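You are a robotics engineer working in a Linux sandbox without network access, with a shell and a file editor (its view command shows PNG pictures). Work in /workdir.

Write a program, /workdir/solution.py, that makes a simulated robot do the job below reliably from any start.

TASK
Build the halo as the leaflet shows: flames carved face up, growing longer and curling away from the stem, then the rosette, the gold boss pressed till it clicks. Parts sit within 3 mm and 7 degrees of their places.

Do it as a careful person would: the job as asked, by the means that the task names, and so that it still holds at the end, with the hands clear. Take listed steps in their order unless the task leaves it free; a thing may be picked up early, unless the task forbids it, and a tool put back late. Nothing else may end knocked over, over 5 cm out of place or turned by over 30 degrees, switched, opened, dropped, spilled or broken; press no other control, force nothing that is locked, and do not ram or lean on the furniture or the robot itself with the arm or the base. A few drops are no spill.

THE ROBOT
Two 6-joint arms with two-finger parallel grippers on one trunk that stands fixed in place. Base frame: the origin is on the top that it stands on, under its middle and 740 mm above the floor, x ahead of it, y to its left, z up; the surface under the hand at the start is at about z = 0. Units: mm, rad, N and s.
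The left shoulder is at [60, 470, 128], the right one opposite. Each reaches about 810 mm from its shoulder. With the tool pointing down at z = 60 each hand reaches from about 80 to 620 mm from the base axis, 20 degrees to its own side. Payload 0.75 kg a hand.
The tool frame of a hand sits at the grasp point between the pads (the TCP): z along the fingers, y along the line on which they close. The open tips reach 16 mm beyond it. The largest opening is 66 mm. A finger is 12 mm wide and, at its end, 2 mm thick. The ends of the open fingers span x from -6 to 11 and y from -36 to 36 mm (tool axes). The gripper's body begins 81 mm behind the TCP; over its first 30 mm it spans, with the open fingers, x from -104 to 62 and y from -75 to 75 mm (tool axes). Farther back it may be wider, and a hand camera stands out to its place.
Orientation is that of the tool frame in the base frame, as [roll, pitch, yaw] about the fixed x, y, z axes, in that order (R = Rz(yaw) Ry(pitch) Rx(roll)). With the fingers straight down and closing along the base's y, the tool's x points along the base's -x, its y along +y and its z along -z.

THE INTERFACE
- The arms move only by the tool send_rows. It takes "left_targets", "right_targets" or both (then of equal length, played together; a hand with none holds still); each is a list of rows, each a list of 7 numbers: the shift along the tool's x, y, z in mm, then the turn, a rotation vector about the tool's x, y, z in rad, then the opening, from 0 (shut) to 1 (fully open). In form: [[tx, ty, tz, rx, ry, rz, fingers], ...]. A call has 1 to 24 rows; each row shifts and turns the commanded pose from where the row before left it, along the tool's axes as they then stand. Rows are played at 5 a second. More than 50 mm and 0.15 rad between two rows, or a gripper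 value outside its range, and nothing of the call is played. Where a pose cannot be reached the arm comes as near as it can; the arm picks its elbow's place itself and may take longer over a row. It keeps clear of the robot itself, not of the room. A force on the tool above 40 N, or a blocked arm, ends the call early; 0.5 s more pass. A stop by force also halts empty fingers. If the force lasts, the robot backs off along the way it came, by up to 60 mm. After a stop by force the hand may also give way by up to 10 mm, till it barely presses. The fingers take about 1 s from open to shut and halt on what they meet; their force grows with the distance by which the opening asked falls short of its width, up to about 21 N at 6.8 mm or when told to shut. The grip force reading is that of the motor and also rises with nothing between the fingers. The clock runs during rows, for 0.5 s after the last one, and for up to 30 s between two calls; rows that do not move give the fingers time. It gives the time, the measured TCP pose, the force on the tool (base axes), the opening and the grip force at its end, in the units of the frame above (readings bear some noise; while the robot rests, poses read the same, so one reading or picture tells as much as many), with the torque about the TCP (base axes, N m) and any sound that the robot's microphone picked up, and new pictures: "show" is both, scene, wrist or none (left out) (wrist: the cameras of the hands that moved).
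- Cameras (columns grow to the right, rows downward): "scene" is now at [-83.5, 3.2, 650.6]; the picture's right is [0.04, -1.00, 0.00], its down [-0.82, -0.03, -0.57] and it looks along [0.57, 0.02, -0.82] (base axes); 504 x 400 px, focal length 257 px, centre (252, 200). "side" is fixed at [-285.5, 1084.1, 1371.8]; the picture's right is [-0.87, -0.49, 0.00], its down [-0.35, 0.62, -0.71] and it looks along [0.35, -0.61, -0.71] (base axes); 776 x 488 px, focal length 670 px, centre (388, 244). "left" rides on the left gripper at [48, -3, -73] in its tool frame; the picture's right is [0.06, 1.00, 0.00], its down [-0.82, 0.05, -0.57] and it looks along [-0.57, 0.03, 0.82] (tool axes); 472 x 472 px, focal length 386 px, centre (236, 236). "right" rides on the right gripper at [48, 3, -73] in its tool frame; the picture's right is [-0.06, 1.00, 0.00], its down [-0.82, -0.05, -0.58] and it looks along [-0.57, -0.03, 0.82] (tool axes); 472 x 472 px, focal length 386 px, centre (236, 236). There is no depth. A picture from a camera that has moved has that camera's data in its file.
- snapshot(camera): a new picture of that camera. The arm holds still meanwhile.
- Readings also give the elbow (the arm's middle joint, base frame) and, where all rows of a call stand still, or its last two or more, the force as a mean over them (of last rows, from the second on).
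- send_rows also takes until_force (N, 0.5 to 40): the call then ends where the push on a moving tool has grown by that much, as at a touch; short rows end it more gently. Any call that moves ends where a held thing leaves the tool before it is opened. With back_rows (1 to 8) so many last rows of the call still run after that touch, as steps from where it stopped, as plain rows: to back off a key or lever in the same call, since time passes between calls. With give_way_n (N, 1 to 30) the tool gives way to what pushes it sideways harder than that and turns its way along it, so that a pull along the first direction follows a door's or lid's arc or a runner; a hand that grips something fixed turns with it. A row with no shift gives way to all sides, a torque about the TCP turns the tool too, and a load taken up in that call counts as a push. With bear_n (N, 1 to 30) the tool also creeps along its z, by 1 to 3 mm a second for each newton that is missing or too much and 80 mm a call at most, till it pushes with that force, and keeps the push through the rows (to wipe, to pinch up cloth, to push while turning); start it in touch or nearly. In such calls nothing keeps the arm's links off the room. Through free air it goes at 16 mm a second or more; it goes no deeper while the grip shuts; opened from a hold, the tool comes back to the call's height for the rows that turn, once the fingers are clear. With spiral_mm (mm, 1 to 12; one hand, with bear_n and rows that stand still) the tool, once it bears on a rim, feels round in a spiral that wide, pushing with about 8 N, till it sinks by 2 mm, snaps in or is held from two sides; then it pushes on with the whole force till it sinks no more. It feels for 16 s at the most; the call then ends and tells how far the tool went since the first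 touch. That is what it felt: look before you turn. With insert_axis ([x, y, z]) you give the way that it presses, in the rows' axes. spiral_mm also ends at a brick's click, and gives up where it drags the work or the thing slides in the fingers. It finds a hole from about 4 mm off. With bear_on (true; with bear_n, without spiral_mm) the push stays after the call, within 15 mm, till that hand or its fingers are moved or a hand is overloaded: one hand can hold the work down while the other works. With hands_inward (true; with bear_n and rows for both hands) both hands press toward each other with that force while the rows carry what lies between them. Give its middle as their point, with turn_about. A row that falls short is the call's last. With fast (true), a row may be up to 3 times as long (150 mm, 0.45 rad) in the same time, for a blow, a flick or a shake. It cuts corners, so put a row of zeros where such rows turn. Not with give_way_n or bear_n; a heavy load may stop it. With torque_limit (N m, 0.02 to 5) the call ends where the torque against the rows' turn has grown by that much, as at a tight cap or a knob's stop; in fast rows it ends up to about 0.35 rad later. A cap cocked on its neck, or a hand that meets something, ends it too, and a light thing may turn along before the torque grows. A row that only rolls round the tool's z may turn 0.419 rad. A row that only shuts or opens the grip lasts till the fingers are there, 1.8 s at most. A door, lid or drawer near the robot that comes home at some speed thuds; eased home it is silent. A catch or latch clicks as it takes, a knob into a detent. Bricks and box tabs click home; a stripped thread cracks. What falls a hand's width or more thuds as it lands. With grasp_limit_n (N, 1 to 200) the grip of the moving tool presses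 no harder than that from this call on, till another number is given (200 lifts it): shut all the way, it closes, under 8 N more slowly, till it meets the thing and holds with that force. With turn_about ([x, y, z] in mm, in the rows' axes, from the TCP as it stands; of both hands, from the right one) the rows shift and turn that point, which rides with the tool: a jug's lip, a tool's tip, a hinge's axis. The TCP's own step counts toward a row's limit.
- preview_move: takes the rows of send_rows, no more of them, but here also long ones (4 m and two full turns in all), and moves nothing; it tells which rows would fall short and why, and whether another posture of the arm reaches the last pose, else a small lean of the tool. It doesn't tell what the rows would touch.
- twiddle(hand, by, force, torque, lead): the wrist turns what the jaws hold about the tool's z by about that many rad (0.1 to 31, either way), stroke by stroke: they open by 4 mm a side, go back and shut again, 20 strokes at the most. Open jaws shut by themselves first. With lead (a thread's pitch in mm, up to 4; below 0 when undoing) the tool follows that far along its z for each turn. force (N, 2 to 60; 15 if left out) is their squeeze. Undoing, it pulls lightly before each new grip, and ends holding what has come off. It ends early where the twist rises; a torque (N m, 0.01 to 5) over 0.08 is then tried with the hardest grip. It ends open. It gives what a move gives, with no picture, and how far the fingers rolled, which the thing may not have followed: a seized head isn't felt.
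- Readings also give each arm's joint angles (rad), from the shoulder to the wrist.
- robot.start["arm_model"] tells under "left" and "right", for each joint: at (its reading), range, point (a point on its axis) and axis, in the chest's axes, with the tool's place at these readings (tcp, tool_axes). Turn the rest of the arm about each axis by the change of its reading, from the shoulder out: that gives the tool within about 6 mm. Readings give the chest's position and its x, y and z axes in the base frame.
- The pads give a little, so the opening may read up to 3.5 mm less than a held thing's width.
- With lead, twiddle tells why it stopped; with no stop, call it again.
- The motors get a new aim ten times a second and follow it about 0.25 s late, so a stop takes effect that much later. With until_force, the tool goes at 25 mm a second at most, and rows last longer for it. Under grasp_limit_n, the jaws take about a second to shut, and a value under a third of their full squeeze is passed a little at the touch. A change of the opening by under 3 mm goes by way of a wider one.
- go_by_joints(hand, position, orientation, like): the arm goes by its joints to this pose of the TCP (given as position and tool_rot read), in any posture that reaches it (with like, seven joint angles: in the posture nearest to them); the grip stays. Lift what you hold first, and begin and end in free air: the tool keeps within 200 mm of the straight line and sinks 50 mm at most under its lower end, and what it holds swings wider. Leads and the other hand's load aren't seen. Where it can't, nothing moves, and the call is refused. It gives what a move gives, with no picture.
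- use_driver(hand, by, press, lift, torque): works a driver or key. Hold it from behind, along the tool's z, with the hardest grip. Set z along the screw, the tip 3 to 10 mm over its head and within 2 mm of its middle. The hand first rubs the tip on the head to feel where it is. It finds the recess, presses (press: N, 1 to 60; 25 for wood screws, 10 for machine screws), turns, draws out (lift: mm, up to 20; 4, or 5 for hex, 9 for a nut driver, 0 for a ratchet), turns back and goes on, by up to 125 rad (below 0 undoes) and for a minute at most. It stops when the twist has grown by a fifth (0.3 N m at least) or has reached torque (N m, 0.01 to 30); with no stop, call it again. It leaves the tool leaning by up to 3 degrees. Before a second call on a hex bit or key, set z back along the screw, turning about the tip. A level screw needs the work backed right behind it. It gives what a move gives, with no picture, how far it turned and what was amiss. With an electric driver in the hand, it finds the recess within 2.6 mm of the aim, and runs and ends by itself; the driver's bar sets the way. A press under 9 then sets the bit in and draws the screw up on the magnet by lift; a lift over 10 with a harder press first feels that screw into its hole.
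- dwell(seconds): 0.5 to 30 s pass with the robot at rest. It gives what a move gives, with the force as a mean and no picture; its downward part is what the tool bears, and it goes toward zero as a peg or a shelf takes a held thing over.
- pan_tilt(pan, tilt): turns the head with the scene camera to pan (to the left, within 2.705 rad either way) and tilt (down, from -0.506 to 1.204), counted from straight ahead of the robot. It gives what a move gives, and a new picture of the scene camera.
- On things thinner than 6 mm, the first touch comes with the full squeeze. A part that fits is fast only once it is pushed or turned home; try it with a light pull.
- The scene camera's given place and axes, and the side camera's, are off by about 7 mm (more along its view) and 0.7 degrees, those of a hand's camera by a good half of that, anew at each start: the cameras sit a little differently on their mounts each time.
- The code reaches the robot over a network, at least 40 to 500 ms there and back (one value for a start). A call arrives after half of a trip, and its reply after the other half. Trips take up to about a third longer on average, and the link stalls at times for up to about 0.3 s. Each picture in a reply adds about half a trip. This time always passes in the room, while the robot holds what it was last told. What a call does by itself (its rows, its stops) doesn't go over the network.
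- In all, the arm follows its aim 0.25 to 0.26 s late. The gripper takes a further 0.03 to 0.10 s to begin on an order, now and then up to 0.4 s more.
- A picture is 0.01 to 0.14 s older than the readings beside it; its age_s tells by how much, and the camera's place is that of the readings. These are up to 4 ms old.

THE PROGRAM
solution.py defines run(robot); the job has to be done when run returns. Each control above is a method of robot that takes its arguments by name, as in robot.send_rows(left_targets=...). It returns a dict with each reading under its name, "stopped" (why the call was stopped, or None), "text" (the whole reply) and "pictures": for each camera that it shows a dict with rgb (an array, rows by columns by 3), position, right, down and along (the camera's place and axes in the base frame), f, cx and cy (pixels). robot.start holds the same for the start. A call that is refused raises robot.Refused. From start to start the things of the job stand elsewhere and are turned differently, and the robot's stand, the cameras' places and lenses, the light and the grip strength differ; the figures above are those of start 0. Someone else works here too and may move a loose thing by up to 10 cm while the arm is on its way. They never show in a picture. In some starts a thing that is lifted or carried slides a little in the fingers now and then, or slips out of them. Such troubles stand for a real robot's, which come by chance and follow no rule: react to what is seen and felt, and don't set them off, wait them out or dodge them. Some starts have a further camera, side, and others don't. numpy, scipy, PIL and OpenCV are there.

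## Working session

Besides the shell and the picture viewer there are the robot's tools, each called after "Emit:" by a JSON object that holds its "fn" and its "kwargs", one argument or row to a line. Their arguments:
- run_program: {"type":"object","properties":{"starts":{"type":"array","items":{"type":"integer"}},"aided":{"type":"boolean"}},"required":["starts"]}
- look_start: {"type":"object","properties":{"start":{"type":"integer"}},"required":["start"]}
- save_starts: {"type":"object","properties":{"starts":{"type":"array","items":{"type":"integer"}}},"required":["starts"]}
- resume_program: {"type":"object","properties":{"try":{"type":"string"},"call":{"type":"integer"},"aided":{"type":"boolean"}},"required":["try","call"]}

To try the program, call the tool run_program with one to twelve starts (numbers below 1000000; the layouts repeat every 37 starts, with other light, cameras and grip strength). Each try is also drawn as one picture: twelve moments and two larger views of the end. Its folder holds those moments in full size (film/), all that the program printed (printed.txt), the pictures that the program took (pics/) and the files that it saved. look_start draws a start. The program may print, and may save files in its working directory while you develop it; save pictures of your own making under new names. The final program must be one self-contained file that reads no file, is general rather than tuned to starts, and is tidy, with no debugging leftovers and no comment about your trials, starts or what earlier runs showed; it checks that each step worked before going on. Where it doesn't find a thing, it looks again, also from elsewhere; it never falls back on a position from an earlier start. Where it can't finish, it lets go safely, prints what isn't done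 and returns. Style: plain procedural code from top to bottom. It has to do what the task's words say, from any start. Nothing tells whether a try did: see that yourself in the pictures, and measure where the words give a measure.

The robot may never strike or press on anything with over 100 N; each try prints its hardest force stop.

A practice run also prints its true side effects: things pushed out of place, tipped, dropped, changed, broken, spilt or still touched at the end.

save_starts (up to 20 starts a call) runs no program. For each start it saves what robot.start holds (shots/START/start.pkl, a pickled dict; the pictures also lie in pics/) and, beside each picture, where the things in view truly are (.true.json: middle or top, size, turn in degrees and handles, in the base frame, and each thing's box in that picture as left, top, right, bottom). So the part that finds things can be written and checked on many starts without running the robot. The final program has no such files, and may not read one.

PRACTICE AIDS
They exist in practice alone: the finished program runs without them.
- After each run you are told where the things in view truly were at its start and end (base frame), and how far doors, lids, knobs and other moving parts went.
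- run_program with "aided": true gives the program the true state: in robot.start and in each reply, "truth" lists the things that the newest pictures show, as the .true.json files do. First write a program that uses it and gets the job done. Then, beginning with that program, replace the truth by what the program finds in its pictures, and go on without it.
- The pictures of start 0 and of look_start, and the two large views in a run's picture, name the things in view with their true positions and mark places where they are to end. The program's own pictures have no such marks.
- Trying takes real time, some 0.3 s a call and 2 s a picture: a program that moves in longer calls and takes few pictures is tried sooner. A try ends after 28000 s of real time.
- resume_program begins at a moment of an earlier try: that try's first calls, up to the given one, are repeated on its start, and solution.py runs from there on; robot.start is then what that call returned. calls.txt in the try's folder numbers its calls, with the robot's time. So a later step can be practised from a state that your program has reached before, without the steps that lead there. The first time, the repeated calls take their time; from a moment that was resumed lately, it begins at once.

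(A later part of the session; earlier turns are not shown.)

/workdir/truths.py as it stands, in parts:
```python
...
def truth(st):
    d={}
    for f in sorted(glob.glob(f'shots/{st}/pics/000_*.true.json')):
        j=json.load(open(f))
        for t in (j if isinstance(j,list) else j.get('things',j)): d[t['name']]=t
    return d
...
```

```bash
cd /workdir && cat p/dbg.py build.py tp.py tv.py t12.py; ls; ls runs 2>/dev/null | tail -30
```

```text
import pickle, os, time
np.set_printoptions(precision=1,suppress=True,linewidth=170)
DBG=dict(calls=0,log=[],view=None,marks=[],n=0,t0=time.time())
def dbg_note(*a):
    DBG.setdefault('file',open('log.txt','a'));print(*a,file=DBG['file'],flush=True)
def say(*a):
    dbg_note('##',DBG['calls'],*a)
def show6(e): return '[%.1f %.1f %.1f | %.1f %.1f %.1f]'%tuple(np.r_[e[:3],np.degrees(e[3:])])
def dbg_call(hand,r,complete):
    DBG['calls']+=1;dbg_truth(r)
    extra=[l for l in r['text'].split('\n') if not l.split(':')[0] in r and not l.startswith(('left','right','chest','head','time'))]
    dbg_note(DBG['calls'],hand[0],'t%.0f'%r['time'],(tool(hand)@TIP)[:3,3],'F',r[hand+'_wrist_force'],'op',r[hand+'_opening'],'P' if r.get('pictures') else '',r.get('sound') or '','' if complete else 'STOP '+str(r['stopped']),' '.join(extra)[:300])
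def dbg_miss(hand,end,run=np.zeros(6)):
    A=ARM[hand];dbg_note('    miss',show6(gap(tool(hand)@TIP,tool_at(hand,end)@TIP)),'dq',1000*(A['q']-end),'lead',1000*(A['aim']-A['q']),'run',(1000*run).astype(int))
    if 0: open('slack.txt','a').write(' '.join(map(str,[SIDE[hand],int(A['hold'] is not None),*A['q'],*A['aim'],*end,*run]))+'\n')
def dbg_flush():
    v=DBG['view']
    if v is None or not DBG.get('draw',True): return
    o=cv2.resize(v['image'].astype(np.uint8),None,fx=1.5,fy=1.5,interpolation=cv2.INTER_CUBIC)
    for P,A in DBG['marks']:
        for p,a in zip((P+.5)*1.5-.5,A): cv2.circle(o,(int(round(p[0])),int(round(p[1]))),1,(0,255,255) if a else (255,0,255),-1)
    cv2.imwrite('v%03d.jpg'%DBG['n'],o[...,::-1])
def dbg_fit(v,P,A):
    if DBG['view'] is None or v['image'] is not DBG['view']['image']: DBG.update(view=v,marks=[],n=DBG['calls'])
    DBG['marks'].append((P,A));dbg_flush()
def dbg_save(tag=''):
    pickle.dump((ARM,{k:v for k,v in ROOM.items() if k not in('robot','reply')},DBG['calls']),open('state%03d.pkl'%DBG['calls'],'wb'));say('saved',tag)
def dbg_load(robot,f):
    a,r,DBG['calls']=pickle.load(open(f,'rb'));ARM.update(a);ROOM.update(r,robot=robot,reply=robot.start)
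def dbg_other(t):
    DBG['calls']+=1;dbg_note(DBG['calls'],t)
TNAME={'halo disc':DISC,'lotus rosette':ROSETTE,'gold boss':BOSS}
def dbg_pose(t):
    n=TNAME.get(t['name'],t['name']);a=np.radians(t['yaw'])
    if n==DISC: T=flat(*t['centre'][:2],a+np.pi/2)@shift(26,0,0)
    elif n not in FLAMES: T=flat(*t['centre'][:2],a)
    else: P=PART[n]['solids'][0][0];T=flat(*t['centre'][:2],a)@frame(-(P.min(0)+P.max(0))/2)
    return lifted(T,t['foot_top_z'][0])
def dbg_truth(r):
    for t in r.get('truth',[]): DBG.setdefault('truth',{})[TNAME.get(t['name'],t['name'])]=t
def dbg_tell(name):
    t=DBG.get('truth',{}).get(name)
    return t and (t['centre'],t['yaw'],'tilt',t['tilt'],t['foot_top_z'])
def dbg_end():
    dbg_truth(ROOM['robot'].snapshot(camera='scene'));T=DBG.get('truth',{})
    if DISC in T:
        for n in ORDER:
            if n in T:
                e=twist(inv(place_of(n,dbg_pose(T[DISC])))@dbg_pose(T[n]))
                if n not in FLAMES: e[5]=(e[5]+np.pi/8)%(np.pi/4)-np.pi/8
                say('TRUE',n,show6(e),'tilt',T[n]['tilt'],T[n]['foot_top_z'])
    say('END real %.0f s cpu %.0f s'%(time.time()-DBG['t0'],time.process_time()))
import sys,re
fs=['a_base.py','b_arm.py','c_see.py','d_find.py','e_plan.py','f_job.py']
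s=''.join(open('/workdir/p/'+f).read() for f in fs)
if 'final' in sys.argv:
    s=''.join(l for l in s.splitlines(True) if '#dbg' not in l)
else:
    s+='\n'+open('/workdir/p/dbg.py').read()
    for a in sys.argv[1:]: s+='\n'+open(a).read()
compile(s,'solution.py','exec')
open('/workdir/solution.py','w').write(s)
import tv
from tv import *
import time
G=vars(tv)
ev=[]
def fpick(hand,name,grasp):
    t=np.degrees(slant(grasp@DOWN));ev.append(name[:9]+':'+hand[0]+(' lean%d'%t if t>1 else ''));ROOM['last'][name]=ROOM['at'].pop(name);return True
def fput(hand,name,spot): ev[-1]+='>%d,%d'%tuple(spot[:2,3]);ROOM['at'][name]=spot;return True
def ffit(hand,name): ev.pop();return True
def fnudge(name): ev.append('NUDGE '+name+str(middle(name)));raise StopIteration
G.update(say=lambda *a:0,pick=fpick,put=fput,fit_part=ffit,survey=lambda w:True,study_disc=lambda v:True,pinpoint_halo=lambda:True,dbg_save=lambda *a:0,nudge=fnudge)
for st in [int(a) for a in sys.argv[1:] if a.isdigit()] or range(37):
    t0=time.time();s,v=setup(st);P=places(st);ev.clear()
    ROOM.update(at={n:T for n,T in P.items() if n in PART},last={},fitted=[],strays=[(T[:3,3],90 if 'roof' in n else 20) for n,T in P.items() if n in('lantern roof','bud finial')])
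    try:
        ok=set_out_disc()
        for n in ORDER: ok=ok and (n not in P or add(n))
    except StopIteration: ok=False
    print(st,ok,'%.0fs'%(time.time()-t0),round(np.degrees(heading(ROOM['site']))),ev,flush=True)
import sys,os
src=''.join(open('/workdir/p/'+f).read() for f in ('a_base.py','b_arm.py','c_see.py','d_find.py','e_plan.py','f_job.py','dbg.py'))
exec(src)
os.chdir('/workdir')
from truths import truth as TR
NAME={'halo disc':DISC,'lotus rosette':ROSETTE,'gold boss':BOSS}
def tpose(t):
    n=NAME.get(t['name'],t['name']);a=np.radians(t['yaw'])
    if n==DISC: return flat(*t['centre'][:2],a+np.pi/2)@shift(26,0,0)
    if n not in FLAMES: return flat(*t['centre'][:2],a)
    P=PART[n]['solids'][0][0];return flat(*t['centre'][:2],a)@frame(-(P.min(0)+P.max(0))/2)
def places(st): return {NAME.get(n,n):tpose(t) for n,t in TR(st).items()}
def setup(st):
    s=pickle.load(open(f'/workdir/shots/{st}/start.pkl','rb'));ROOM.update(reply=s)
    for h in SIDE:
        T=read_pose(s,h);ARM[h]=dict(aim=inverse(h,T),q=inverse(h,T),calibration=np.zeros(12),mount=inv(T)@camera_pose(s['pictures'][h]),lead=np.zeros((2,6)),hold=None,parked=False,grip=66)
    p=s['pictures']['scene'];v=view_of(p,camera_pose(p));map_table(v);return s,v
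DBG['draw']=False
def dbg_note(*a): pass
if __name__=='__main__':
  for st in range(37):
    s,v=setup(st);P=places(st);B=blobs(v,.17)
    C={n:apply(T,PART[n]['centre']) if n in PART else T[:3,3] for n,T in P.items()}
    miss=[n[:9] for n in PART if n in C and min(norm((b['place']-C[n])[:2]) for b in B)>25]
    extra=[(b['place'][:2].round().tolist(),int(b['area'])) for b in B if min(norm((b['place']-c)[:2]) for c in C.values())>30]
    d=max([r for b in B for r in likeness(v,b,[DISC])],key=lambda r:r[0],default=None)
    ys,ft=ROOM['foot'];lf=P.get('halo leaflet')
    print(st,'wall',ROOM['right wall'],ROOM['back wall'],'foot',[int(np.interp(y,ys,ft)) for y in range(-400,500,100)],'L',None if lf is None else (lf[:2,3]-[96,0]),'disc',d and (round(d[0],2),show6(gap(d[2],P[DISC]))),miss,extra)
from tv import *
import json,glob,re
from PIL import Image
def campose(j): return frame(j['position'],np.array([j['right'],j['down'],j['along']]).T)
for st in (0,5,6,11):
    d=f'runs/022_start{st}';s,v=setup(st)
    log=[l for l in open(d+'/log.txt') if re.match(r'\d+ r .* P ',l)]
    fs=sorted(glob.glob(d+'/pics/*right.json'))[1:]
    fs=[f for f in fs];print(st,len(log),len(fs))
    sc=sorted(glob.glob(d+'/pics/*scene.json'))[1:4]
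    for f in sc:
        j=json.load(open(f));j['rgb']=np.array(Image.open(f[:-4]+'png').convert('RGB'));map_table(view_of(j,campose(j)));print('  wall',ROOM['right wall'],ROOM['back wall'],[int(np.interp(y,*ROOM['foot'])) for y in range(-400,500,50)])
    R=[]
    for l,f in zip(log,fs):
        q=inverse('right',campose(json.load(open(f)))@inv(ARM['right']['mount']))
        c=apply(frame(SHOULDER['right'])@rz(q[0])@ry(q[1]),[(-18,-42,315),(0,0,300)])
        R.append((c[0,1].round(),c[0,0].round(),c[1,1].round(),np.degrees(q[:2]).round().tolist(),'STOP' in l,l.split()[0]))
    for r in sorted(R)[:8]: print('   ',*r)
an1.py
an2.py
an3.py
an4.py
ba_disc.py
ba_fl.py
build.py
cal24_left.pkl
cal24_right.pkl
disc.pkl
e1.py
e2.py
e3.py
e4.py
e5.py
e6.py
exp1.py
exp2.py
exp3.py
exp4.py
exp5.py
exp6.py
exp7.py
exp8.py
exp9.py
fits24.pkl
fl_init.py
flames.pkl
geo.py
kin0.py
lib0.py
lib1.py
ml.py
mm.py
mont.py
orth.pkl
p
p_old14
p_old20
pics
plot.py
r1.py
r2.py
r3.py
runs
shots
solution.py
start0
t1.py
t10.py
t11.py
t12.py
t2.py
t3.py
t4.py
t5.py
t6.py
t7.py
t8.py
t9.py
test1.py
test2.py
tp.py
truths.py
tv.py
v
vis0.py
003_start0
004_start30
005_start24
006_start24
007_start24
008_start24
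009_start24
010_start24
011_start24
012_start24
013_start24
014_start24
015_start24
016_start24
016_start5
017_start24
018_start24
019_start24
020_start24
021_start24
022_start0
022_start11
022_start5
022_start6
```

View /workdir/start0/pics/000_side.png

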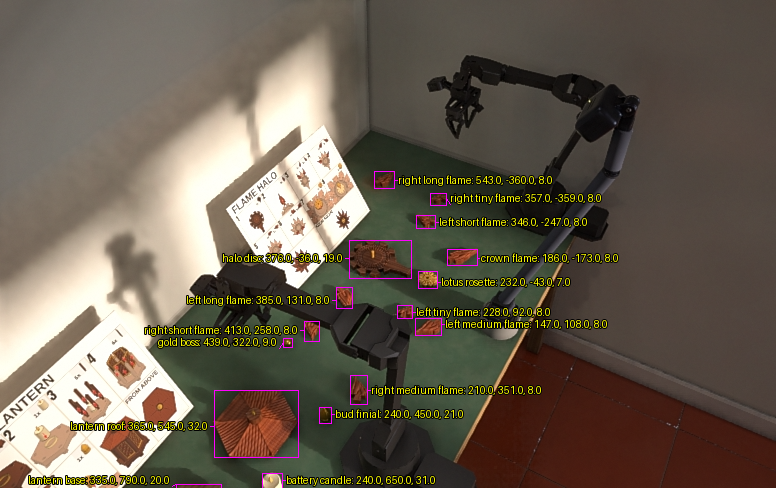

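View /workdir/start0/pics/000_scene.png

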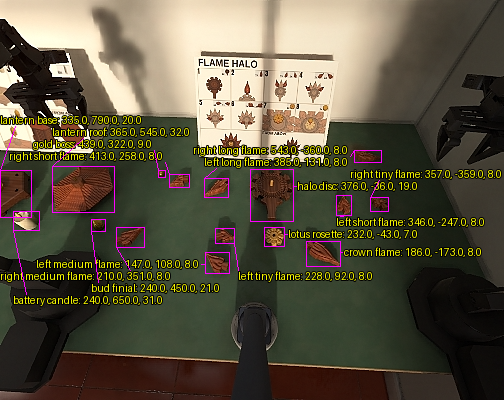

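```bash
cd /workdir && python3 t12.py 2>&1 | cut -c1-170; python3 tv.py 2>&1 | cut -c1-150
```

```text
0 42 42
  wall -585.0 753.0 [750, 750, 750, 753, 534, 534, 534, 534, 534, 534, 537, 537, 537, 753, 753, 753, 753, 753]
  wall -588.0 753.0 [750, 750, 750, 753, 534, 534, 534, 534, 534, 534, 537, 537, 537, 753, 753, 753, 753, 753]
  wall -588.0 753.0 [750, 750, 750, 753, 534, 534, 534, 534, 534, 534, 537, 537, 537, 753, 753, 753, 753, 753]
    -596.0 -48.0 -548.0 [35.0, -27.0] True 91
    -596.0 -44.0 -548.0 [36.0, -27.0] True 99
    -596.0 -33.0 -549.0 [38.0, -25.0] False 106
    -595.0 -54.0 -547.0 [33.0, -28.0] True 98
    -595.0 -49.0 -548.0 [34.0, -27.0] True 105
    -571.0 66.0 -536.0 [69.0, -14.0] False 109
    -560.0 53.0 -520.0 [58.0, -11.0] False 116
    -553.0 61.0 -514.0 [60.0, -10.0] False 85
5 80 80
  wall -567.0 711.0 [705, 705, 705, 705, 504, 504, 504, 504, 504, 504, 504, 504, 504, 710, 708, 711, 711, 711]
  wall -567.0 711.0 [705, 705, 705, 705, 504, 504, 504, 504, 504, 504, 504, 504, 504, 710, 708, 711, 711, 711]
  wall -549.0 711.0 [705, 705, 705, 705, 504, 504, 504, 504, 504, 504, 504, 504, 504, 710, 708, 711, 711, 711]
    -556.0 -36.0 -508.0 [23.0, -19.0] False 22
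    -552.0 -31.0 -505.0 [22.0, -18.0] False 165
    -551.0 -26.0 -504.0 [22.0, -17.0] False 162
    -485.0 100.0 -448.0 [57.0, 5.0] False 40
    -483.0 108.0 -442.0 [43.0, 8.0] False 23
    -450.0 159.0 -409.0 [36.0, 20.0] False 242
    -450.0 159.0 -409.0 [36.0, 20.0] False 245
    -434.0 114.0 -409.0 [74.0, 12.0] False 25
6 36 36
  wall -588.0 759.0 [756, 756, 756, 591, 516, 513, 513, 513, 513, 513, 513, 513, 513, 759, 756, 756, 756, 756]
  wall -588.0 756.0 [756, 756, 756, 591, 516, 513, 513, 513, 513, 513, 513, 513, 513, 756, 756, 756, 756, 756]
  wall -489.0 759.0 [753, 756, 756, 591, 516, 513, 513, 513, 513, 513, 513, 513, 513, 759, 756, 756, 756, 756]
    -598.0 -32.0 -551.0 [39.0, -25.0] True 23
    -575.0 85.0 -546.0 [80.0, -15.0] False 25
    -502.0 115.0 -458.0 [11.0, 12.0] False 22
    -498.0 121.0 -454.0 [14.0, 13.0] False 92
    -498.0 122.0 -454.0 [14.0, 13.0] False 89
    -487.0 100.0 -448.0 [52.0, 5.0] False 40
    -485.0 178.0 -442.0 [13.0, 24.0] False 143
    -485.0 181.0 -441.0 [13.0, 24.0] False 151
11 20 20
  wall -549.0 732.0 [717, 717, 717, 717, 504, 504, 504, 507, 507, 507, 507, 510, 510, 732, 729, 729, 730, 732]
  wall -549.0 732.0 [714, 717, 717, 717, 504, 504, 504, 504, 507, 507, 510, 510, 510, 732, 729, 729, 730, 732]
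  wall -549.0 732.0 [714, 717, 717, 717, 504, 504, 504, 507, 507, 507, 510, 510, 510, 732, 729, 729, 729, 732]
    -596.0 -45.0 -548.0 [35.0, -27.0] True 23
    -595.0 -35.0 -547.0 [37.0, -25.0] False 38
    -586.0 -94.0 -539.0 [25.0, -33.0] True 37
    -574.0 63.0 -538.0 [68.0, -14.0] False 41
    -528.0 -0.0 -483.0 [14.0, -10.0] False 39
    -513.0 -43.0 -471.0 [1.0, -16.0] False 22
    -498.0 92.0 -455.0 [40.0, 4.0] False 42
    -497.0 164.0 -454.0 [8.0, 22.0] False 40
0 wall -585.0 753.0 foot [750, 750, 531, 531, 531, 534, 537, 750, 753] L None disc (np.float64(0.93), '[10.8 -2.3 0.0 | 0.0 0.0 -1.0]') [] [([73.0, -5
1 wall -567.0 729.0 foot [729, 726, 519, 519, 516, 516, 516, 729, 729] L [523. -10.] disc (np.float64(0.84), '[-4.3 1.5 0.0 | 0.0 0.0 0.0]') ['right m
2 wall -594.0 714.0 foot [714, 714, 510, 507, 507, 507, 714, 711, 714] L [523. -10.] disc (np.float64(0.87), '[-10.0 -19.4 -0.0 | 0.0 0.0 2.5]') ['lef
3 wall -567.0 729.0 foot [687, 729, 729, 513, 513, 516, 516, 729, 729] L [516.  43.] disc (np.float64(0.88), '[-3.2 7.4 0.0 | 0.0 0.0 -1.0]') [] [([24
4 wall -564.0 666.0 foot [666, 666, 426, 426, 429, 432, 435, 666, 666] L [438.  -2.] disc (np.float64(0.82), '[-4.4 -3.4 0.0 | 0.0 0.0 0.0]') [] [([19
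5 wall -567.0 714.0 foot [708, 708, 507, 507, 507, 507, 507, 711, 714] L None disc (np.float64(0.81), '[-9.7 -1.7 0.0 | 0.0 0.0 0.0]') [] [([465.0, 91
6 wall -588.0 753.0 foot [753, 753, 513, 513, 513, 513, 513, 753, 753] L [500. -10.] disc (np.float64(0.91), '[6.1 0.1 0.0 | 0.0 0.0 -2.0]') ['boss'] 
7 wall -573.0 738.0 foot [738, 738, 483, 483, 483, 486, 738, 723, 738] L [480. -44.] disc (np.float64(0.85), '[2.8 2.0 0.0 | 0.0 0.0 -3.0]') [] [([243
8 wall -555.0 711.0 foot [711, 708, 507, 504, 504, 504, 504, 711, 711] L [520. -15.] disc (np.float64(0.86), '[-8.0 10.1 0.0 | 0.0 0.0 -3.0]') [] [([2
9 wall -594.0 762.0 foot [759, 756, 513, 513, 510, 510, 762, 741, 738] L None disc (np.float64(0.85), '[7.9 -10.5 0.0 | 0.0 0.0 0.5]') ['left shor', '
10 wall -576.0 687.0 foot [687, 687, 459, 456, 450, 450, 687, 621, 687] L [456. -60.] disc (np.float64(0.84), '[-2.7 1.8 0.0 | 0.0 0.0 -3.0]') [] [([2
11 wall -549.0 678.0 foot [678, 720, 507, 507, 507, 510, 513, 573, 678] L [513.  -7.] disc (np.float64(0.8), '[-3.0 12.6 0.0 | 0.0 0.0 -3.0]') [] [([2
12 wall -642.0 687.0 foot [684, 687, 468, 468, 465, 465, 669, 621, 687] L [473. -60.] disc (np.float64(0.86), '[-7.2 -9.7 0.0 | 0.0 0.0 -1.0]') [] [([
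13 wall -573.0 708.0 foot [708, 705, 506, 504, 504, 504, 526, 708, 708] L [523. -10.] disc (np.float64(0.82), '[-12.9 -6.5 0.0 | 0.0 0.0 -0.0]') ['lef
14 wall -558.0 699.0 foot [699, 699, 501, 501, 501, 501, 504, 594, 435] L [523. -10.] disc (np.float64(0.88), '[-17.5 5.6 0.0 | 0.0 0.0 3.5]') ['right
15 wall -597.0 684.0 foot [681, 681, 456, 453, 453, 456, 456, 684, 684] L [456.   7.] disc (np.float64(0.89), '[-1.0 -13.4 0.0 | 0.0 0.0 0.5]') [] [([
16 wall -582.0 720.0 foot [720, 720, 456, 462, 480, 492, 654, 720, 720] L [483. -65.] disc (np.float64(0.83), '[-7.5 -4.2 0.0 | 0.0 0.0 3.0]') ['boss'
17 wall -582.0 672.0 foot [672, 669, 462, 462, 462, 462, 462, 666, 666] L None disc (np.float64(0.8), '[-9.6 -6.8 0.0 | 0.0 0.0 -2.5]') [] [([500.0, -
18 wall -597.0 750.0 foot [747, 747, 533, 531, 528, 528, 750, 744, 744] L None disc (np.float64(0.86), '[5.7 -10.7 0.0 | 0.0 0.0 3.5]') ['crown fla'] 
19 wall -582.0 720.0 foot [717, 720, 507, 501, 498, 495, 669, 669, 720] L [514. -43.] disc (np.float64(0.84), '[-10.3 -3.8 0.0 | 0.0 0.0 -2.0]') ['bos
20 wall -636.0 729.0 foot [726, 729, 507, 510, 513, 517, 723, 723, 723] L None disc (np.float64(0.87), '[-5.4 -8.9 0.0 | 0.0 0.0 -1.0]') [] [([69.0, -
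21 wall -600.0 753.0 foot [753, 750, 534, 534, 534, 534, 534, 750, 750] L None disc (np.float64(0.89), '[5.3 -1.2 0.0 | 0.0 0.0 -2.5]') [] []
22 wall -576.0 723.0 foot [723, 723, 723, 513, 513, 510, 510, 723, 723] L [523.  51.] disc (np.float64(0.88), '[-8.9 -4.2 0.0 | 0.0 0.0 -1.0]') [] [([
23 wall -588.0 735.0 foot [735, 732, 525, 522, 522, 522, 525, 735, 735] L [523. -10.] disc (np.float64(0.85), '[-0.4 -3.5 0.0 | 0.0 0.0 -1.5]') ['left
24 wall -570.0 738.0 foot [735, 735, 732, 507, 507, 507, 507, 510, 735] L None disc (np.float64(0.87), '[-0.6 5.4 0.0 | 0.0 0.0 -0.5]') [] []
25 wall -576.0 729.0 foot [720, 717, 513, 513, 516, 516, 516, 723, 726] L None disc (np.float64(0.86), '[-10.1 -4.5 0.0 | 0.0 0.0 0.5]') [] []
26 wall -588.0 672.0 foot [672, 672, 453, 453, 450, 450, 450, 612, 672] L [463.   9.] disc (np.float64(0.89), '[-7.3 -10.2 0.0 | 0.0 0.0 2.0]') ['boss
27 wall -576.0 681.0 foot [678, 678, 675, 459, 459, 459, 462, 681, 669] L None disc (np.float64(0.89), '[-6.7 0.6 0.0 | 0.0 0.0 2.5]') [] [([509.0, -3
28 wall -570.0 717.0 foot [714, 714, 492, 492, 492, 492, 492, 711, 717] L [505.  -3.] disc (np.float64(0.89), '[-7.0 0.1 0.0 | 0.0 0.0 -1.5]') [] [([5
29 wall -564.0 708.0 foot [708, 708, 480, 474, 468, 468, 537, 438, 708] L [493. -43.] disc (np.float64(0.85), '[-12.0 -5.0 0.0 | 0.0 0.0 3.5]') ['left
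30 wall -573.0 741.0 foot [741, 741, 531, 531, 528, 525, 525, 735, 735] L None disc (np.float64(0.86), '[2.5 6.4 -0.0 | 0.0 0.0 2.0]') ['boss'] []
31 wall -561.0 729.0 foot [720, 720, 498, 498, 504, 507, 513, 726, 726] L None disc (np.float64(0.84), '[-10.2 10.6 0.0 | 0.0 0.0 -4.0]') [] [([-12.0,
32 wall -588.0 762.0 foot [762, 759, 546, 546, 546, 546, 546, 759, 762] L [523. -10.] disc (np.float64(0.87), '[13.5 1.5 0.0 | 0.0 0.0 3.0]') [] [([25
33 wall -579.0 735.0 foot [732, 729, 729, 498, 498, 501, 507, 513, 732] L None disc (np.float64(0.87), '[-1.5 3.2 0.0 | 0.0 0.0 1.0]') ['boss'] []
34 wall -615.0 687.0 foot [687, 462, 462, 468, 471, 477, 687, 687, 687] L [461. -99.] disc (np.float64(0.88), '[3.7 9.1 0.0 | 0.0 0.0 -0.0]') [] [([26
35 wall -720.0 744.0 foot [519, 522, 522, 522, 744, 747, 744, 744, 531] L None disc (np.float64(0.84), '[-3.2 -0.4 0.0 | 0.0 0.0 -1.0]') [] [([247.0, 
36 wall -558.0 714.0 foot [714, 711, 510, 510, 510, 510, 513, 672, 714] L [523. -10.] disc (np.float64(0.82), '[-8.9 10.2 0.0 | 0.0 0.0 -1.5]') ['boss
```

```bash
cd /workdir && grep "^##\|STOP\|  off" runs/022_start5/log.txt | grep -v saved | sed 's/bias/B/;s/grasp/G/' | cut -c1-170 | head -120
```

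```text
26 r t106 [ 216.1 -335.2  194.9] F [-1.3, -6.1, -2.6] op 66.1   STOP stopped in row 11 (right hand): the arm was blocked; the commanded pose is now the measured one 
## 33 site [200.0 0.0 0.0 | 0.0 0.0 162.0]
## 35 pick right tiny flame right [16.0 1.2 18.5 | 0.0 0.0 0.0]
## 39 put right tiny flame right [247.6 -197.6 0.0 | 0.0 0.0 55.8]
## 45 pick disc right [1.8 3.0 36.0 | 0.0 0.0 60.0]
## 49 put disc right [200.0 0.0 0.0 | 0.0 0.0 162.0]
## 73 pick crown flame right [16.0 0.0 18.5 | 0.0 0.0 0.0]
## 78 insert crown flame right
   off 0 [0.2 -1.1 22.5 | -0.5 0.1 -0.0] B [-0.0 -0.6 -1.5 | -0.1 0.1 0.0] G [0.8 0.7 2.0 | -0.9 0.5 0.4]
   off 1 [0.8 -3.4 21.2 | 0.0 -0.2 0.2] B [-0.2 -2.4 -2.4 | -0.1 -0.0 -0.0] G [0.6 0.9 2.4 | -0.3 0.2 0.6]
   off 2 [0.4 -2.4 15.0 | 1.3 6.3 0.1] B [-0.3 -3.1 -2.4 | -0.1 -0.0 -0.0] G [1.2 1.0 4.3 | 1.7 6.3 0.9]
   off 3 [-0.3 -2.1 16.9 | -1.9 13.6 1.9] B [-0.6 -3.6 -2.4 | -0.1 -0.0 -0.0] G [-0.5 0.1 10.2 | 0.4 19.8 3.1]
## 85 insert crown flame right
## 86 put crown flame right [477.2 -130.8 0.0 | -0.0 -0.0 -166.8]
## 93 pick crown flame right [16.0 0.0 18.5 | 0.0 0.0 0.0]
## 98 insert crown flame right
   off 0 [1.2 1.0 21.0 | -0.3 -0.1 -0.2] B [0.8 0.3 -0.7 | -0.1 -0.0 0.1] G [0.7 0.8 1.5 | -0.8 0.5 0.1]
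   off 1 [0.8 -3.0 21.7 | -0.1 -0.1 0.4] B [0.6 -1.4 -1.8 | -0.1 -0.0 -0.0] G [0.5 1.0 1.9 | -0.1 0.2 0.3]
   off 2 [-0.5 -1.6 14.4 | 0.2 1.3 -0.3] B [0.3 -1.8 -1.8 | -0.1 -0.0 -0.0] G [1.1 1.2 1.8 | 0.6 1.0 0.1]
   off 3 [0.8 -1.3 15.1 | 0.4 13.2 1.1] B [0.5 -2.3 -1.8 | -0.1 -0.0 -0.0] G [0.6 0.8 6.4 | 1.3 14.1 1.5]
   off 4 [1.9 -0.3 14.0 | -0.1 11.5 1.8] B [1.0 -2.7 -1.8 | -0.1 -0.0 -0.0] G [1.8 0.2 10.3 | 1.2 25.4 3.0]
## 106 insert crown flame right
## 107 put crown flame right [475.9 -129.6 0.0 | -0.0 -0.0 -165.5]
## 114 pick crown flame right [16.0 0.0 18.5 | 0.0 0.0 0.0]
## 119 insert crown flame right
   off 0 [0.6 -0.5 21.0 | -0.3 -0.1 0.0] B [0.2 -0.3 -0.8 | -0.1 0.0 -0.0] G [-1.0 1.1 2.3 | -0.8 0.7 -0.1]
   off 1 [0.2 -0.5 21.4 | -0.8 0.9 -0.6] B [0.1 -0.6 -1.7 | -0.3 0.3 0.2] G [-1.4 1.6 3.2 | -1.5 1.4 -0.6]
   off 2 [1.0 0.2 13.7 | 2.2 0.8 1.1] B [0.3 -1.1 -1.7 | -0.3 0.3 0.2] G [-0.6 1.6 3.0 | 1.1 2.1 -0.4]
   off 3 [0.8 0.4 3.0 | 1.2 3.7 -0.5] B [0.6 -1.1 -1.7 | -0.3 0.3 0.2] G [-0.6 1.8 4.0 | 1.4 5.7 -0.7]
   off 4 [1.4 0.3 -0.1 | 0.2 0.1 -0.1] B [0.6 -1.1 -1.7 | -0.3 0.3 0.2] G [-0.5 1.9 4.2 | 1.8 6.0 -0.7]
## 126 straighten [-2.6 -0.1 0.0 | 0.0 0.0 1.0]
## 129 seated crown flame 167 0.98 [0.4 0.1 -2.1 | 0.5 1.3 1.0]
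## 132 pick left long flame left [16.0 -1.2 18.5 | 0.0 0.0 0.0]
## 136 insert left long flame left
   off 0 [1.6 0.8 22.3 | 0.5 -0.2 -0.4] B [0.7 0.6 -1.4 | 0.2 -0.0 0.1] G [0.5 1.2 1.3 | 0.7 0.2 0.6]
   off 1 [-0.4 0.1 22.3 | 0.1 -0.2 0.2] B [0.5 0.5 -2.8 | 0.2 -0.1 0.1] G [0.4 1.2 1.6 | 0.2 0.0 0.7]
   off 2 [-2.6 2.2 14.5 | 2.7 -0.5 0.6] B [-0.4 0.9 -2.8 | 0.2 -0.1 0.1] G [0.6 1.5 0.7 | 2.2 -0.7 1.1]
   off 3 [-1.9 -1.3 15.9 | -0.0 1.3 0.2] B [-0.8 0.5 -2.8 | 0.2 -0.1 0.1] G [0.4 1.3 1.3 | 1.6 0.3 1.2]
   off 4 [0.3 1.7 15.4 | 0.6 2.5 0.4] B [-0.8 0.9 -2.8 | 0.2 -0.1 0.1] G [0.3 1.1 1.8 | 1.3 2.6 1.9]
   off 5 [0.5 -0.6 15.1 | 0.1 9.2 1.6] B [-0.5 0.8 -2.8 | 0.2 -0.1 0.1] G [-0.6 0.5 5.0 | 1.1 11.6 3.7]
   off 6 [0.4 0.0 9.4 | -0.3 2.0 0.1] B [-0.3 0.6 -2.8 | 0.2 -0.1 0.1] G [-0.4 0.5 5.4 | 0.8 13.4 3.6]
   off 7 [0.3 0.1 5.8 | 0.3 0.6 -0.6] B [-0.3 0.6 -2.8 | 0.2 -0.1 0.1] G [-0.4 0.5 5.5 | 0.7 13.6 3.6]
   off 8 [0.2 1.6 4.6 | 1.0 -0.2 0.3] B [-0.3 0.6 -2.8 | 0.2 -0.1 0.1] G [-0.4 0.6 5.4 | 0.9 13.4 3.6]
   off 9 [0.4 0.0 4.5 | 0.6 0.4 0.5] B [-0.3 0.6 -2.8 | 0.2 -0.1 0.1] G [-0.5 0.5 5.6 | 0.7 13.6 3.7]
   off 10 [0.6 0.2 4.3 | 0.5 0.2 0.9] B [-0.3 0.6 -2.8 | 0.2 -0.1 0.1] G [-0.5 0.5 5.6 | 0.6 13.7 3.6]
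## 150 straighten [-2.5 0.6 0.0 | 0.0 0.0 1.3]
## 153 seated left long flame 188 0.99 [-0.2 0.2 3.8 | 0.9 2.2 0.2]
## 156 pressed left long flame [-0.1 -3.5 0.4 | -1.3 -0.4 -0.2]
## 158 seated left long flame 179 0.98 [-0.1 0.5 -0.3 | 1.6 -0.9 -0.5]
## 161 pick right long flame right [16.0 1.2 18.5 | 0.0 0.0 0.0]
## 165 insert right long flame right
   off 0 [-1.1 0.5 18.6 | -0.2 0.1 0.0] B [-0.1 0.5 0.5 | -0.0 0.1 -0.0] G [1.4 1.2 0.3 | -0.2 -0.6 -0.9]
   off 1 [0.2 -0.3 19.2 | -0.0 0.8 -0.1] B [-0.2 0.6 0.6 | 0.2 0.2 -0.0] G [1.4 1.3 0.7 | -0.1 -0.1 -1.0]
   off 2 [0.6 -0.2 9.7 | -0.3 0.8 -0.6] B [-0.3 0.4 0.6 | 0.2 0.2 -0.0] G [1.1 1.3 1.0 | -0.2 0.8 -1.5]
   off 3 [0.3 -0.1 4.1 | -2.2 -0.4 -0.6] B [-0.3 0.4 0.6 | 0.2 0.2 -0.0] G [0.6 1.4 1.5 | -2.2 0.4 -2.2]
   off 4 [-0.3 -0.0 4.7 | -1.1 -0.4 -0.1] B [-0.3 0.4 0.6 | 0.2 0.2 -0.0] G [0.4 1.3 1.5 | -2.7 0.1 -2.4]
   off 5 [-0.3 0.2 4.3 | 0.0 0.3 -0.3] B [-0.3 0.4 0.6 | 0.2 0.2 -0.0] G [0.5 1.4 1.4 | -2.3 0.6 -2.5]
## 174 straighten [-1.5 -2.9 0.0 | 0.0 0.0 -0.3]
## 177 seated right long flame 172 0.92 [-0.5 -0.1 -0.7 | -0.5 1.5 -0.2]
## 180 pick left medium flame left [9.0 -1.2 18.5 | 0.0 0.0 180.0]
## 184 put left medium flame left [354.0 271.6 0.0 | 0.0 0.0 7.3]
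## 192 pick left medium flame left [16.0 -1.2 18.5 | 0.0 0.0 0.0]
## 196 insert left medium flame left
   off 0 [0.1 -0.3 19.2 | 0.4 -0.1 -0.3] B [0.2 -0.0 0.1 | 0.1 0.1 0.1] G [1.7 1.4 1.7 | 0.3 0.4 -0.3]
   off 1 [-1.8 -1.6 20.4 | -0.5 2.0 -0.2] B [0.5 -1.0 -0.3 | -0.5 0.3 0.1] G [1.4 1.1 2.6 | -0.5 2.4 0.1]
   off 2 [-1.2 -0.6 6.6 | 0.4 1.7 0.8] B [0.7 -1.5 -0.3 | -0.5 0.3 0.1] G [0.4 0.9 4.0 | 0.3 4.3 1.3]
   off 3 [-0.8 -0.2 4.4 | 1.7 -1.4 1.9] B [0.7 -1.5 -0.3 | -0.5 0.3 0.1] G [-0.1 0.9 4.3 | 1.4 4.0 1.9]
   off 4 [-1.0 -0.3 4.0 | 0.5 -0.9 1.6] B [0.7 -1.5 -0.3 | -0.5 0.3 0.1] G [-0.1 0.9 4.2 | 1.4 3.9 1.9]
   off 5 [-1.2 -0.3 4.4 | 1.3 -0.9 2.1] B [0.7 -1.5 -0.3 | -0.5 0.3 0.1] G [-0.4 0.9 4.5 | 2.2 3.8 2.2]
## 205 straighten [-4.2 1.9 0.0 | 0.0 0.0 2.6]
## 208 seated left medium flame 135 0.95 [-0.2 0.3 3.4 | 1.0 -0.3 1.4]
## 211 pressed left medium flame [-0.1 -1.0 0.5 | -0.7 -0.2 -0.0]
## 213 seated left medium flame 137 0.96 [-0.3 0.2 1.5 | 0.7 1.4 0.7]
## 216 pressed left medium flame [-0.3 -1.6 0.4 | -1.5 -0.3 0.1]
## 218 seated left medium flame 135 0.94 [-0.3 0.3 1.0 | 1.3 0.8 -0.2]
## 221 pick right medium flame right [16.0 1.2 18.5 | 0.0 0.0 0.0]
## 225 insert right medium flame right
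   off 0 [-1.9 0.3 17.2 | -0.1 0.0 0.0] B [0.2 0.9 1.1 | 0.0 0.0 -0.0] G [-0.1 0.9 1.5 | -0.1 0.2 0.2]
   off 1 [1.1 -1.1 23.6 | -0.3 0.2 -0.0] B [-0.5 0.4 -0.9 | 0.1 0.1 0.0] G [-0.3 0.9 1.8 | -0.1 0.5 0.2]
   off 2 [0.2 0.1 11.0 | -0.4 0.1 -0.3] B [-0.5 0.4 -0.9 | 0.1 0.1 0.0] G [-0.0 1.0 1.6 | -0.5 0.4 0.0]
   off 3 [0.2 -0.0 8.6 | -0.4 -0.5 0.2] B [-0.5 0.4 -0.9 | 0.1 0.1 0.0] G [-0.0 0.9 1.5 | -0.6 0.2 0.0]
   off 4 [0.5 -0.2 5.8 | 0.0 -0.6 0.5] B [-0.5 0.4 -0.9 | 0.1 0.1 0.0] G [-0.0 0.7 1.4 | -0.5 -0.1 0.2]
   off 5 [0.0 -0.3 4.0 | -0.2 -0.4 0.3] B [-0.5 0.4 -0.9 | 0.1 0.1 0.0] G [-0.1 0.7 1.4 | -0.5 -0.2 0.3]
   off 6 [-0.3 -0.6 1.7 | -1.3 -0.8 0.1] B [-0.5 0.4 -0.9 | 0.1 0.1 0.0] G [-0.6 0.3 1.8 | -1.6 -0.7 0.2]
   off 7 [-0.5 -0.7 -1.2 | -1.3 -1.6 0.3] B [-0.5 0.4 -0.9 | 0.1 0.1 0.0] G [-0.6 0.1 1.6 | -2.6 -1.7 0.1]
## 236 straighten [1.3 2.4 0.0 | 0.0 0.0 1.6]
## 239 seated right medium flame 135 0.98 [-0.4 -0.2 -0.1 | -0.5 1.1 -1.5]
## 241 pick left short flame right [16.0 -1.2 18.5 | 0.0 0.0 0.0]
## 245 insert left short flame right
   off 0 [1.1 0.6 19.7 | 0.3 0.2 -0.1] B [-0.3 0.6 -0.1 | -0.1 0.1 0.0] G [-0.9 1.3 2.0 | 0.1 1.2 -0.2]
   off 1 [0.6 -1.8 18.0 | -0.1 -1.4 -0.3] B [0.4 1.0 0.6 | 0.3 0.1 0.1] G [-0.6 1.4 1.3 | -0.1 -0.1 -0.4]
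   off 2 [-4.6 -0.7 15.2 | 0.1 2.4 0.5] B [0.6 -0.3 0.6 | 0.3 0.1 0.1] G [-1.0 1.5 2.3 | -0.3 1.4 -0.5]
   off 3 [-0.1 -1.0 14.6 | 0.6 0.7 0.1] B [0.9 -0.3 0.6 | 0.3 0.1 0.1] G [-0.9 1.4 2.1 | -0.1 1.4 -0.4]
   off 4 [0.1 -0.0 12.1 | 0.1 0.6 -0.1] B [1.0 -0.1 0.6 | 0.3 0.1 0.1] G [-0.9 1.4 2.2 | -0.1 1.5 -0.4]
   off 5 [-0.1 -0.1 9.9 | -0.1 1.4 -0.8] B [1.0 -0.1 0.6 | 0.3 0.1 0.1] G [-1.1 1.5 2.4 | -0.5 1.9 -0.5]
   off 6 [0.1 0.1 6.4 | 0.1 1.2 -0.1] B [1.0 -0.1 0.6 | 0.3 0.1 0.1] G [-1.1 1.4 2.6 | -0.5 2.4 -0.5]
   off 7 [-1.7 0.9 3.4 | 0.8 -1.1 -0.8] B [1.0 -0.1 0.6 | 0.3 0.1 0.1] G [-3.2 2.1 4.2 | 0.1 0.6 -0.7]
   off 8 [-2.8 0.6 1.9 | 0.3 0.6 -0.3] B [1.0 -0.1 0.6 | 0.3 0.1 0.1] G [-3.8 2.0 4.9 | 0.1 0.5 -0.3]
   off 9 [-2.9 0.6 2.3 | 0.3 1.1 0.3] B [1.0 -0.1 0.6 | 0.3 0.1 0.1] G [-4.0 2.0 5.2 | 0.1 0.5 -0.2]
   off 10 [-3.1 0.6 2.7 | 0.2 1.2 0.2] B [1.0 -0.1 0.6 | 0.3 0.1 0.1] G [-4.2 2.0 5.4 | -0.0 0.6 -0.2]
## 258 straighten [1.7 -7.4 0.0 | 0.0 0.0 -1.5]
## 261 seated left short flame 152 0.98 [-0.3 0.2 -0.1 | -1.0 2.0 0.1]
## 263 pick right short flame left [9.0 1.2 18.5 | 0.0 0.0 180.0]
## 267 put right short flame left [277.8 189.2 0.0 | 0.0 0.0 -10.5]
## 275 pick right short flame left [16.0 1.2 18.5 | 0.0 0.0 0.0]
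## 279 insert right short flame left
   off 0 [-1.8 1.7 18.9 | -0.2 0.1 -0.4] B [1.2 0.2 0.3 | 0.0 0.0 0.1] G [3.2 1.2 0.7 | 0.4 1.2 0.0]
   off 1 [-0.1 -0.1 18.9 | 0.6 0.9 0.5] B [1.1 0.3 0.6 | 0.2 -0.3 -0.0] G [3.3 0.9 0.8 | 1.4 1.9 0.7]
   off 2 [-1.0 -1.7 15.2 | -0.2 0.4 -0.5] B [0.8 0.8 0.6 | 0.2 -0.3 -0.0] G [3.3 0.9 0.8 | 1.8 2.2 0.8]
   off 3 [-0.8 -1.0 13.4 | -1.6 4.1 -2.9] B [0.7 1.2 0.6 | 0.2 -0.3 -0.0] G [4.1 1.2 0.2 | 1.0 6.3 -1.3]
   off 4 [-0.3 0.4 14.8 | 0.5 2.4 -0.8] B [0.7 1.2 0.6 | 0.2 -0.3 -0.0] G [2.7 1.4 2.3 | 2.2 8.6 -1.8]
   off 5 [0.6 -1.2 13.3 | -0.1 0.2 0.3] B [0.4 1.1 0.6 | 0.2 -0.3 -0.0] G [2.8 1.2 2.2 | 2.7 8.7 -1.3]
   off 6 [-0.9 -0.9 12.7 | -1.3 0.3 0.7] B [0.4 1.1 0.6 | 0.2 -0.3 -0.0] G [1.3 0.9 3.7 | 2.3 8.6 -1.4]
   off 7 [-2.5 -0.7 12.1 | -0.5 1.0 -0.3] B [0.4 1.1 0.6 | 0.2 -0.3 -0.0] G [-0.1 0.9 5.5 | 2.5 9.4 -1.8]
## 290 insert right short flame left
## 291 put right short flame left [277.5 190.3 0.0 | 0.0 0.0 -10.8]
## 297 halo moved [28.9 199.2 0.0 | 0.0 0.0 -65.9]
## 303 nudge right short flame left [ -0. -40.   0.]
## 309 halo moved [14.6 -30.2 0.0 | 0.0 0.0 -2.9]
## 311 made out right short flame [288.2 159.0 -5.7 | -5.4 -9.6 -11.8]
```

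```bash
cd /workdir && cat truths.py; python3 - <<'E'
from truths import truth
import numpy as np
T=truth(6)
for n,t in T.items():
    if 'leaflet' in n or 'right long' in n: print(t)
for st in range(37):
    T=truth(st)
    L=T.get('halo leaflet');L2=T.get('lantern leaflet')
    P=[(n,t['centre']) for n,t in T.items() if 'flame' in n or n in('halo disc','gold boss','lotus rosette')]
    far=[(n[:10],int(c[0]),int(c[1])) for n,c in P if c[0]>470 or c[0]<110 or abs(c[1])>420]
    print(st,L and (L['centre'],L['yaw']),L2 and L2['centre'],far)
E
```

```text
import json,glob,numpy as np
def truth(st):
    d={}
    for f in sorted(glob.glob(f'shots/{st}/pics/000_*.true.json')):
        j=json.load(open(f))
        for t in (j if isinstance(j,list) else j.get('things',j)): d[t['name']]=t
    return d
if __name__=='__main__':
    far=[];near=[]
    for st in range(37):
        d=truth(st); t=d.get('halo disc')
        if t is None: print(st,'no disc');continue
        a=np.radians(t['yaw']+90); c=np.array(t['centre'][:2])+26*np.array([np.cos(a),np.sin(a)])
        P={n:np.array(t['centre'][:2]) for n,t in d.items() if 'flame' in n or 'ros' in n or 'boss' in n}
        r={n:min(np.hypot(p[0]-60,p[1]-470),np.hypot(p[0]-60,p[1]+470)) for n,p in P.items()}
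        blk=sum(np.hypot(p[0]-225,p[1])<175 for p in P.values())
        lf=d.get('halo leaflet') or [v for k,v in d.items() if 'leaflet' in k and 'lantern' not in k]
        print(st,len(P),c.round(),round(np.degrees(a)),'blk',blk,'far',[(n[:8],P[n].tolist(),round(v)) for n,v in r.items() if v>530],'near',[(n[:8],P[n].tolist(),round(v)) for n,v in r.items() if v<190],'mast',[(n[:8],p.tolist()) for n,p in P.items() if np.hypot(*p)<150], (lf['centre'][:2],lf['yaw']) if isinstance(lf,dict) else [(l['centre'][:2],l['yaw']) for l in lf])
{'name': 'right long flame', 'centre': [600.0, -271.0, 8.0], 'size': [81.0, 45.0, 16.0], 'yaw': -9.0, 'tilt': 0, 'foot_top_z': [0.0, 16.0]}
{'name': 'halo leaflet', 'centre': [596.0, -10.0, 133.0], 'size': [420.0, 193.0, 265.0], 'yaw': -89.0, 'tilt': 0, 'foot_top_z': [0.0, 265.0], 'box': [102, 82, 291, 322]}
0 None None [('right long', 543, -360)]
1 ([619.0, -10.0, 133.0], -90.0) None []
2 ([619.0, -10.0, 133.0], -90.0) None [('crown flam', 106, -60), ('right long', 472, 8), ('left tiny ', 510, 355)]
3 ([612.0, 43.0, 133.0], -91.0) None [('crown flam', 99, -288), ('right long', 104, -66), ('lotus rose', 547, -307)]
4 ([534.0, -2.0, 133.0], -92.0) None [('left mediu', 472, 390), ('left short', 69, -279)]
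5 None [618.0, 790.0, 133.0] []
6 ([596.0, -10.0, 133.0], -89.0) None [('right long', 600, -271), ('left tiny ', 88, 146), ('right tiny', 99, -229), ('gold boss', 491, 298)]
7 ([576.0, -44.0, 133.0], -91.0) None [('right medi', 101, 71)]
8 ([616.0, -15.0, 133.0], -89.0) None [('crown flam', 549, -287), ('left tiny ', 509, 302)]
9 None None []
10 ([552.0, -60.0, 133.0], -86.0) None [('crown flam', 419, -426), ('left tiny ', 568, 238)]
11 ([609.0, -7.0, 133.0], -90.0) None [('crown flam', 291, -476), ('left mediu', 573, 267), ('right shor', 487, 325), ('lotus rose', 81, -213)]
12 ([569.0, -60.0, 133.0], -90.0) None [('left short', 33, -108), ('left tiny ', 512, 249)]
13 ([619.0, -10.0, 133.0], -90.0) None [('left tiny ', 515, 280), ('right tiny', 558, -292)]
14 ([619.0, -10.0, 133.0], -90.0) None [('right long', 536, -310)]
15 ([552.0, 7.0, 133.0], -90.0) None [('crown flam', 323, -442), ('right medi', 76, 211)]
16 ([579.0, -65.0, 133.0], -101.0) None [('lotus rose', 506, -440), ('gold boss', 497, 327)]
17 None [568.0, 790.0, 133.0] [('gold boss', 82, 21)]
18 None None [('crown flam', 468, -450)]
19 ([610.0, -43.0, 133.0], -87.0) None [('left long ', 552, 283)]
20 None [618.0, 740.0, 133.0] [('crown flam', 352, -446), ('right medi', 96, -8), ('right tiny', 70, -268)]
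21 None [619.0, 790.0, 133.0] [('crown flam', 88, -242), ('left mediu', 526, 266), ('left tiny ', 471, -37)]
22 ([619.0, 51.0, 133.0], -89.0) None [('crown flam', 543, -388), ('lotus rose', 515, -237)]
23 ([619.0, -10.0, 133.0], -90.0) None [('lotus rose', 517, -371)]
24 None [618.0, 790.0, 133.0] []
25 None None []
26 ([559.0, 9.0, 133.0], -90.0) None [('crown flam', 95, -293), ('right long', 90, 58)]
27 None [568.0, 790.0, 133.0] [('left short', 276, -465), ('left tiny ', 39, 293), ('right tiny', 99, 7)]
28 ([601.0, -3.0, 133.0], -90.0) None []
29 ([589.0, -43.0, 133.0], -88.0) None [('right long', 84, -81), ('left mediu', 480, 289)]
30 None None [('crown flam', 346, -435), ('right shor', 58, 197)]
31 None None [('crown flam', 278, -466), ('right long', 583, -321), ('lotus rose', 371, -491)]
32 ([619.0, -10.0, 133.0], -90.0) None []
33 None None [('right shor', 97, 26)]
34 ([557.0, -99.0, 133.0], -93.0) None [('lotus rose', 350, -469)]
35 None [619.0, 590.0, 133.0] [('crown flam', 372, -534), ('right medi', 579, 51)]
36 ([619.0, -10.0, 133.0], -90.0) None [('right tiny', 486, -320), ('gold boss', 579, 263)]
```

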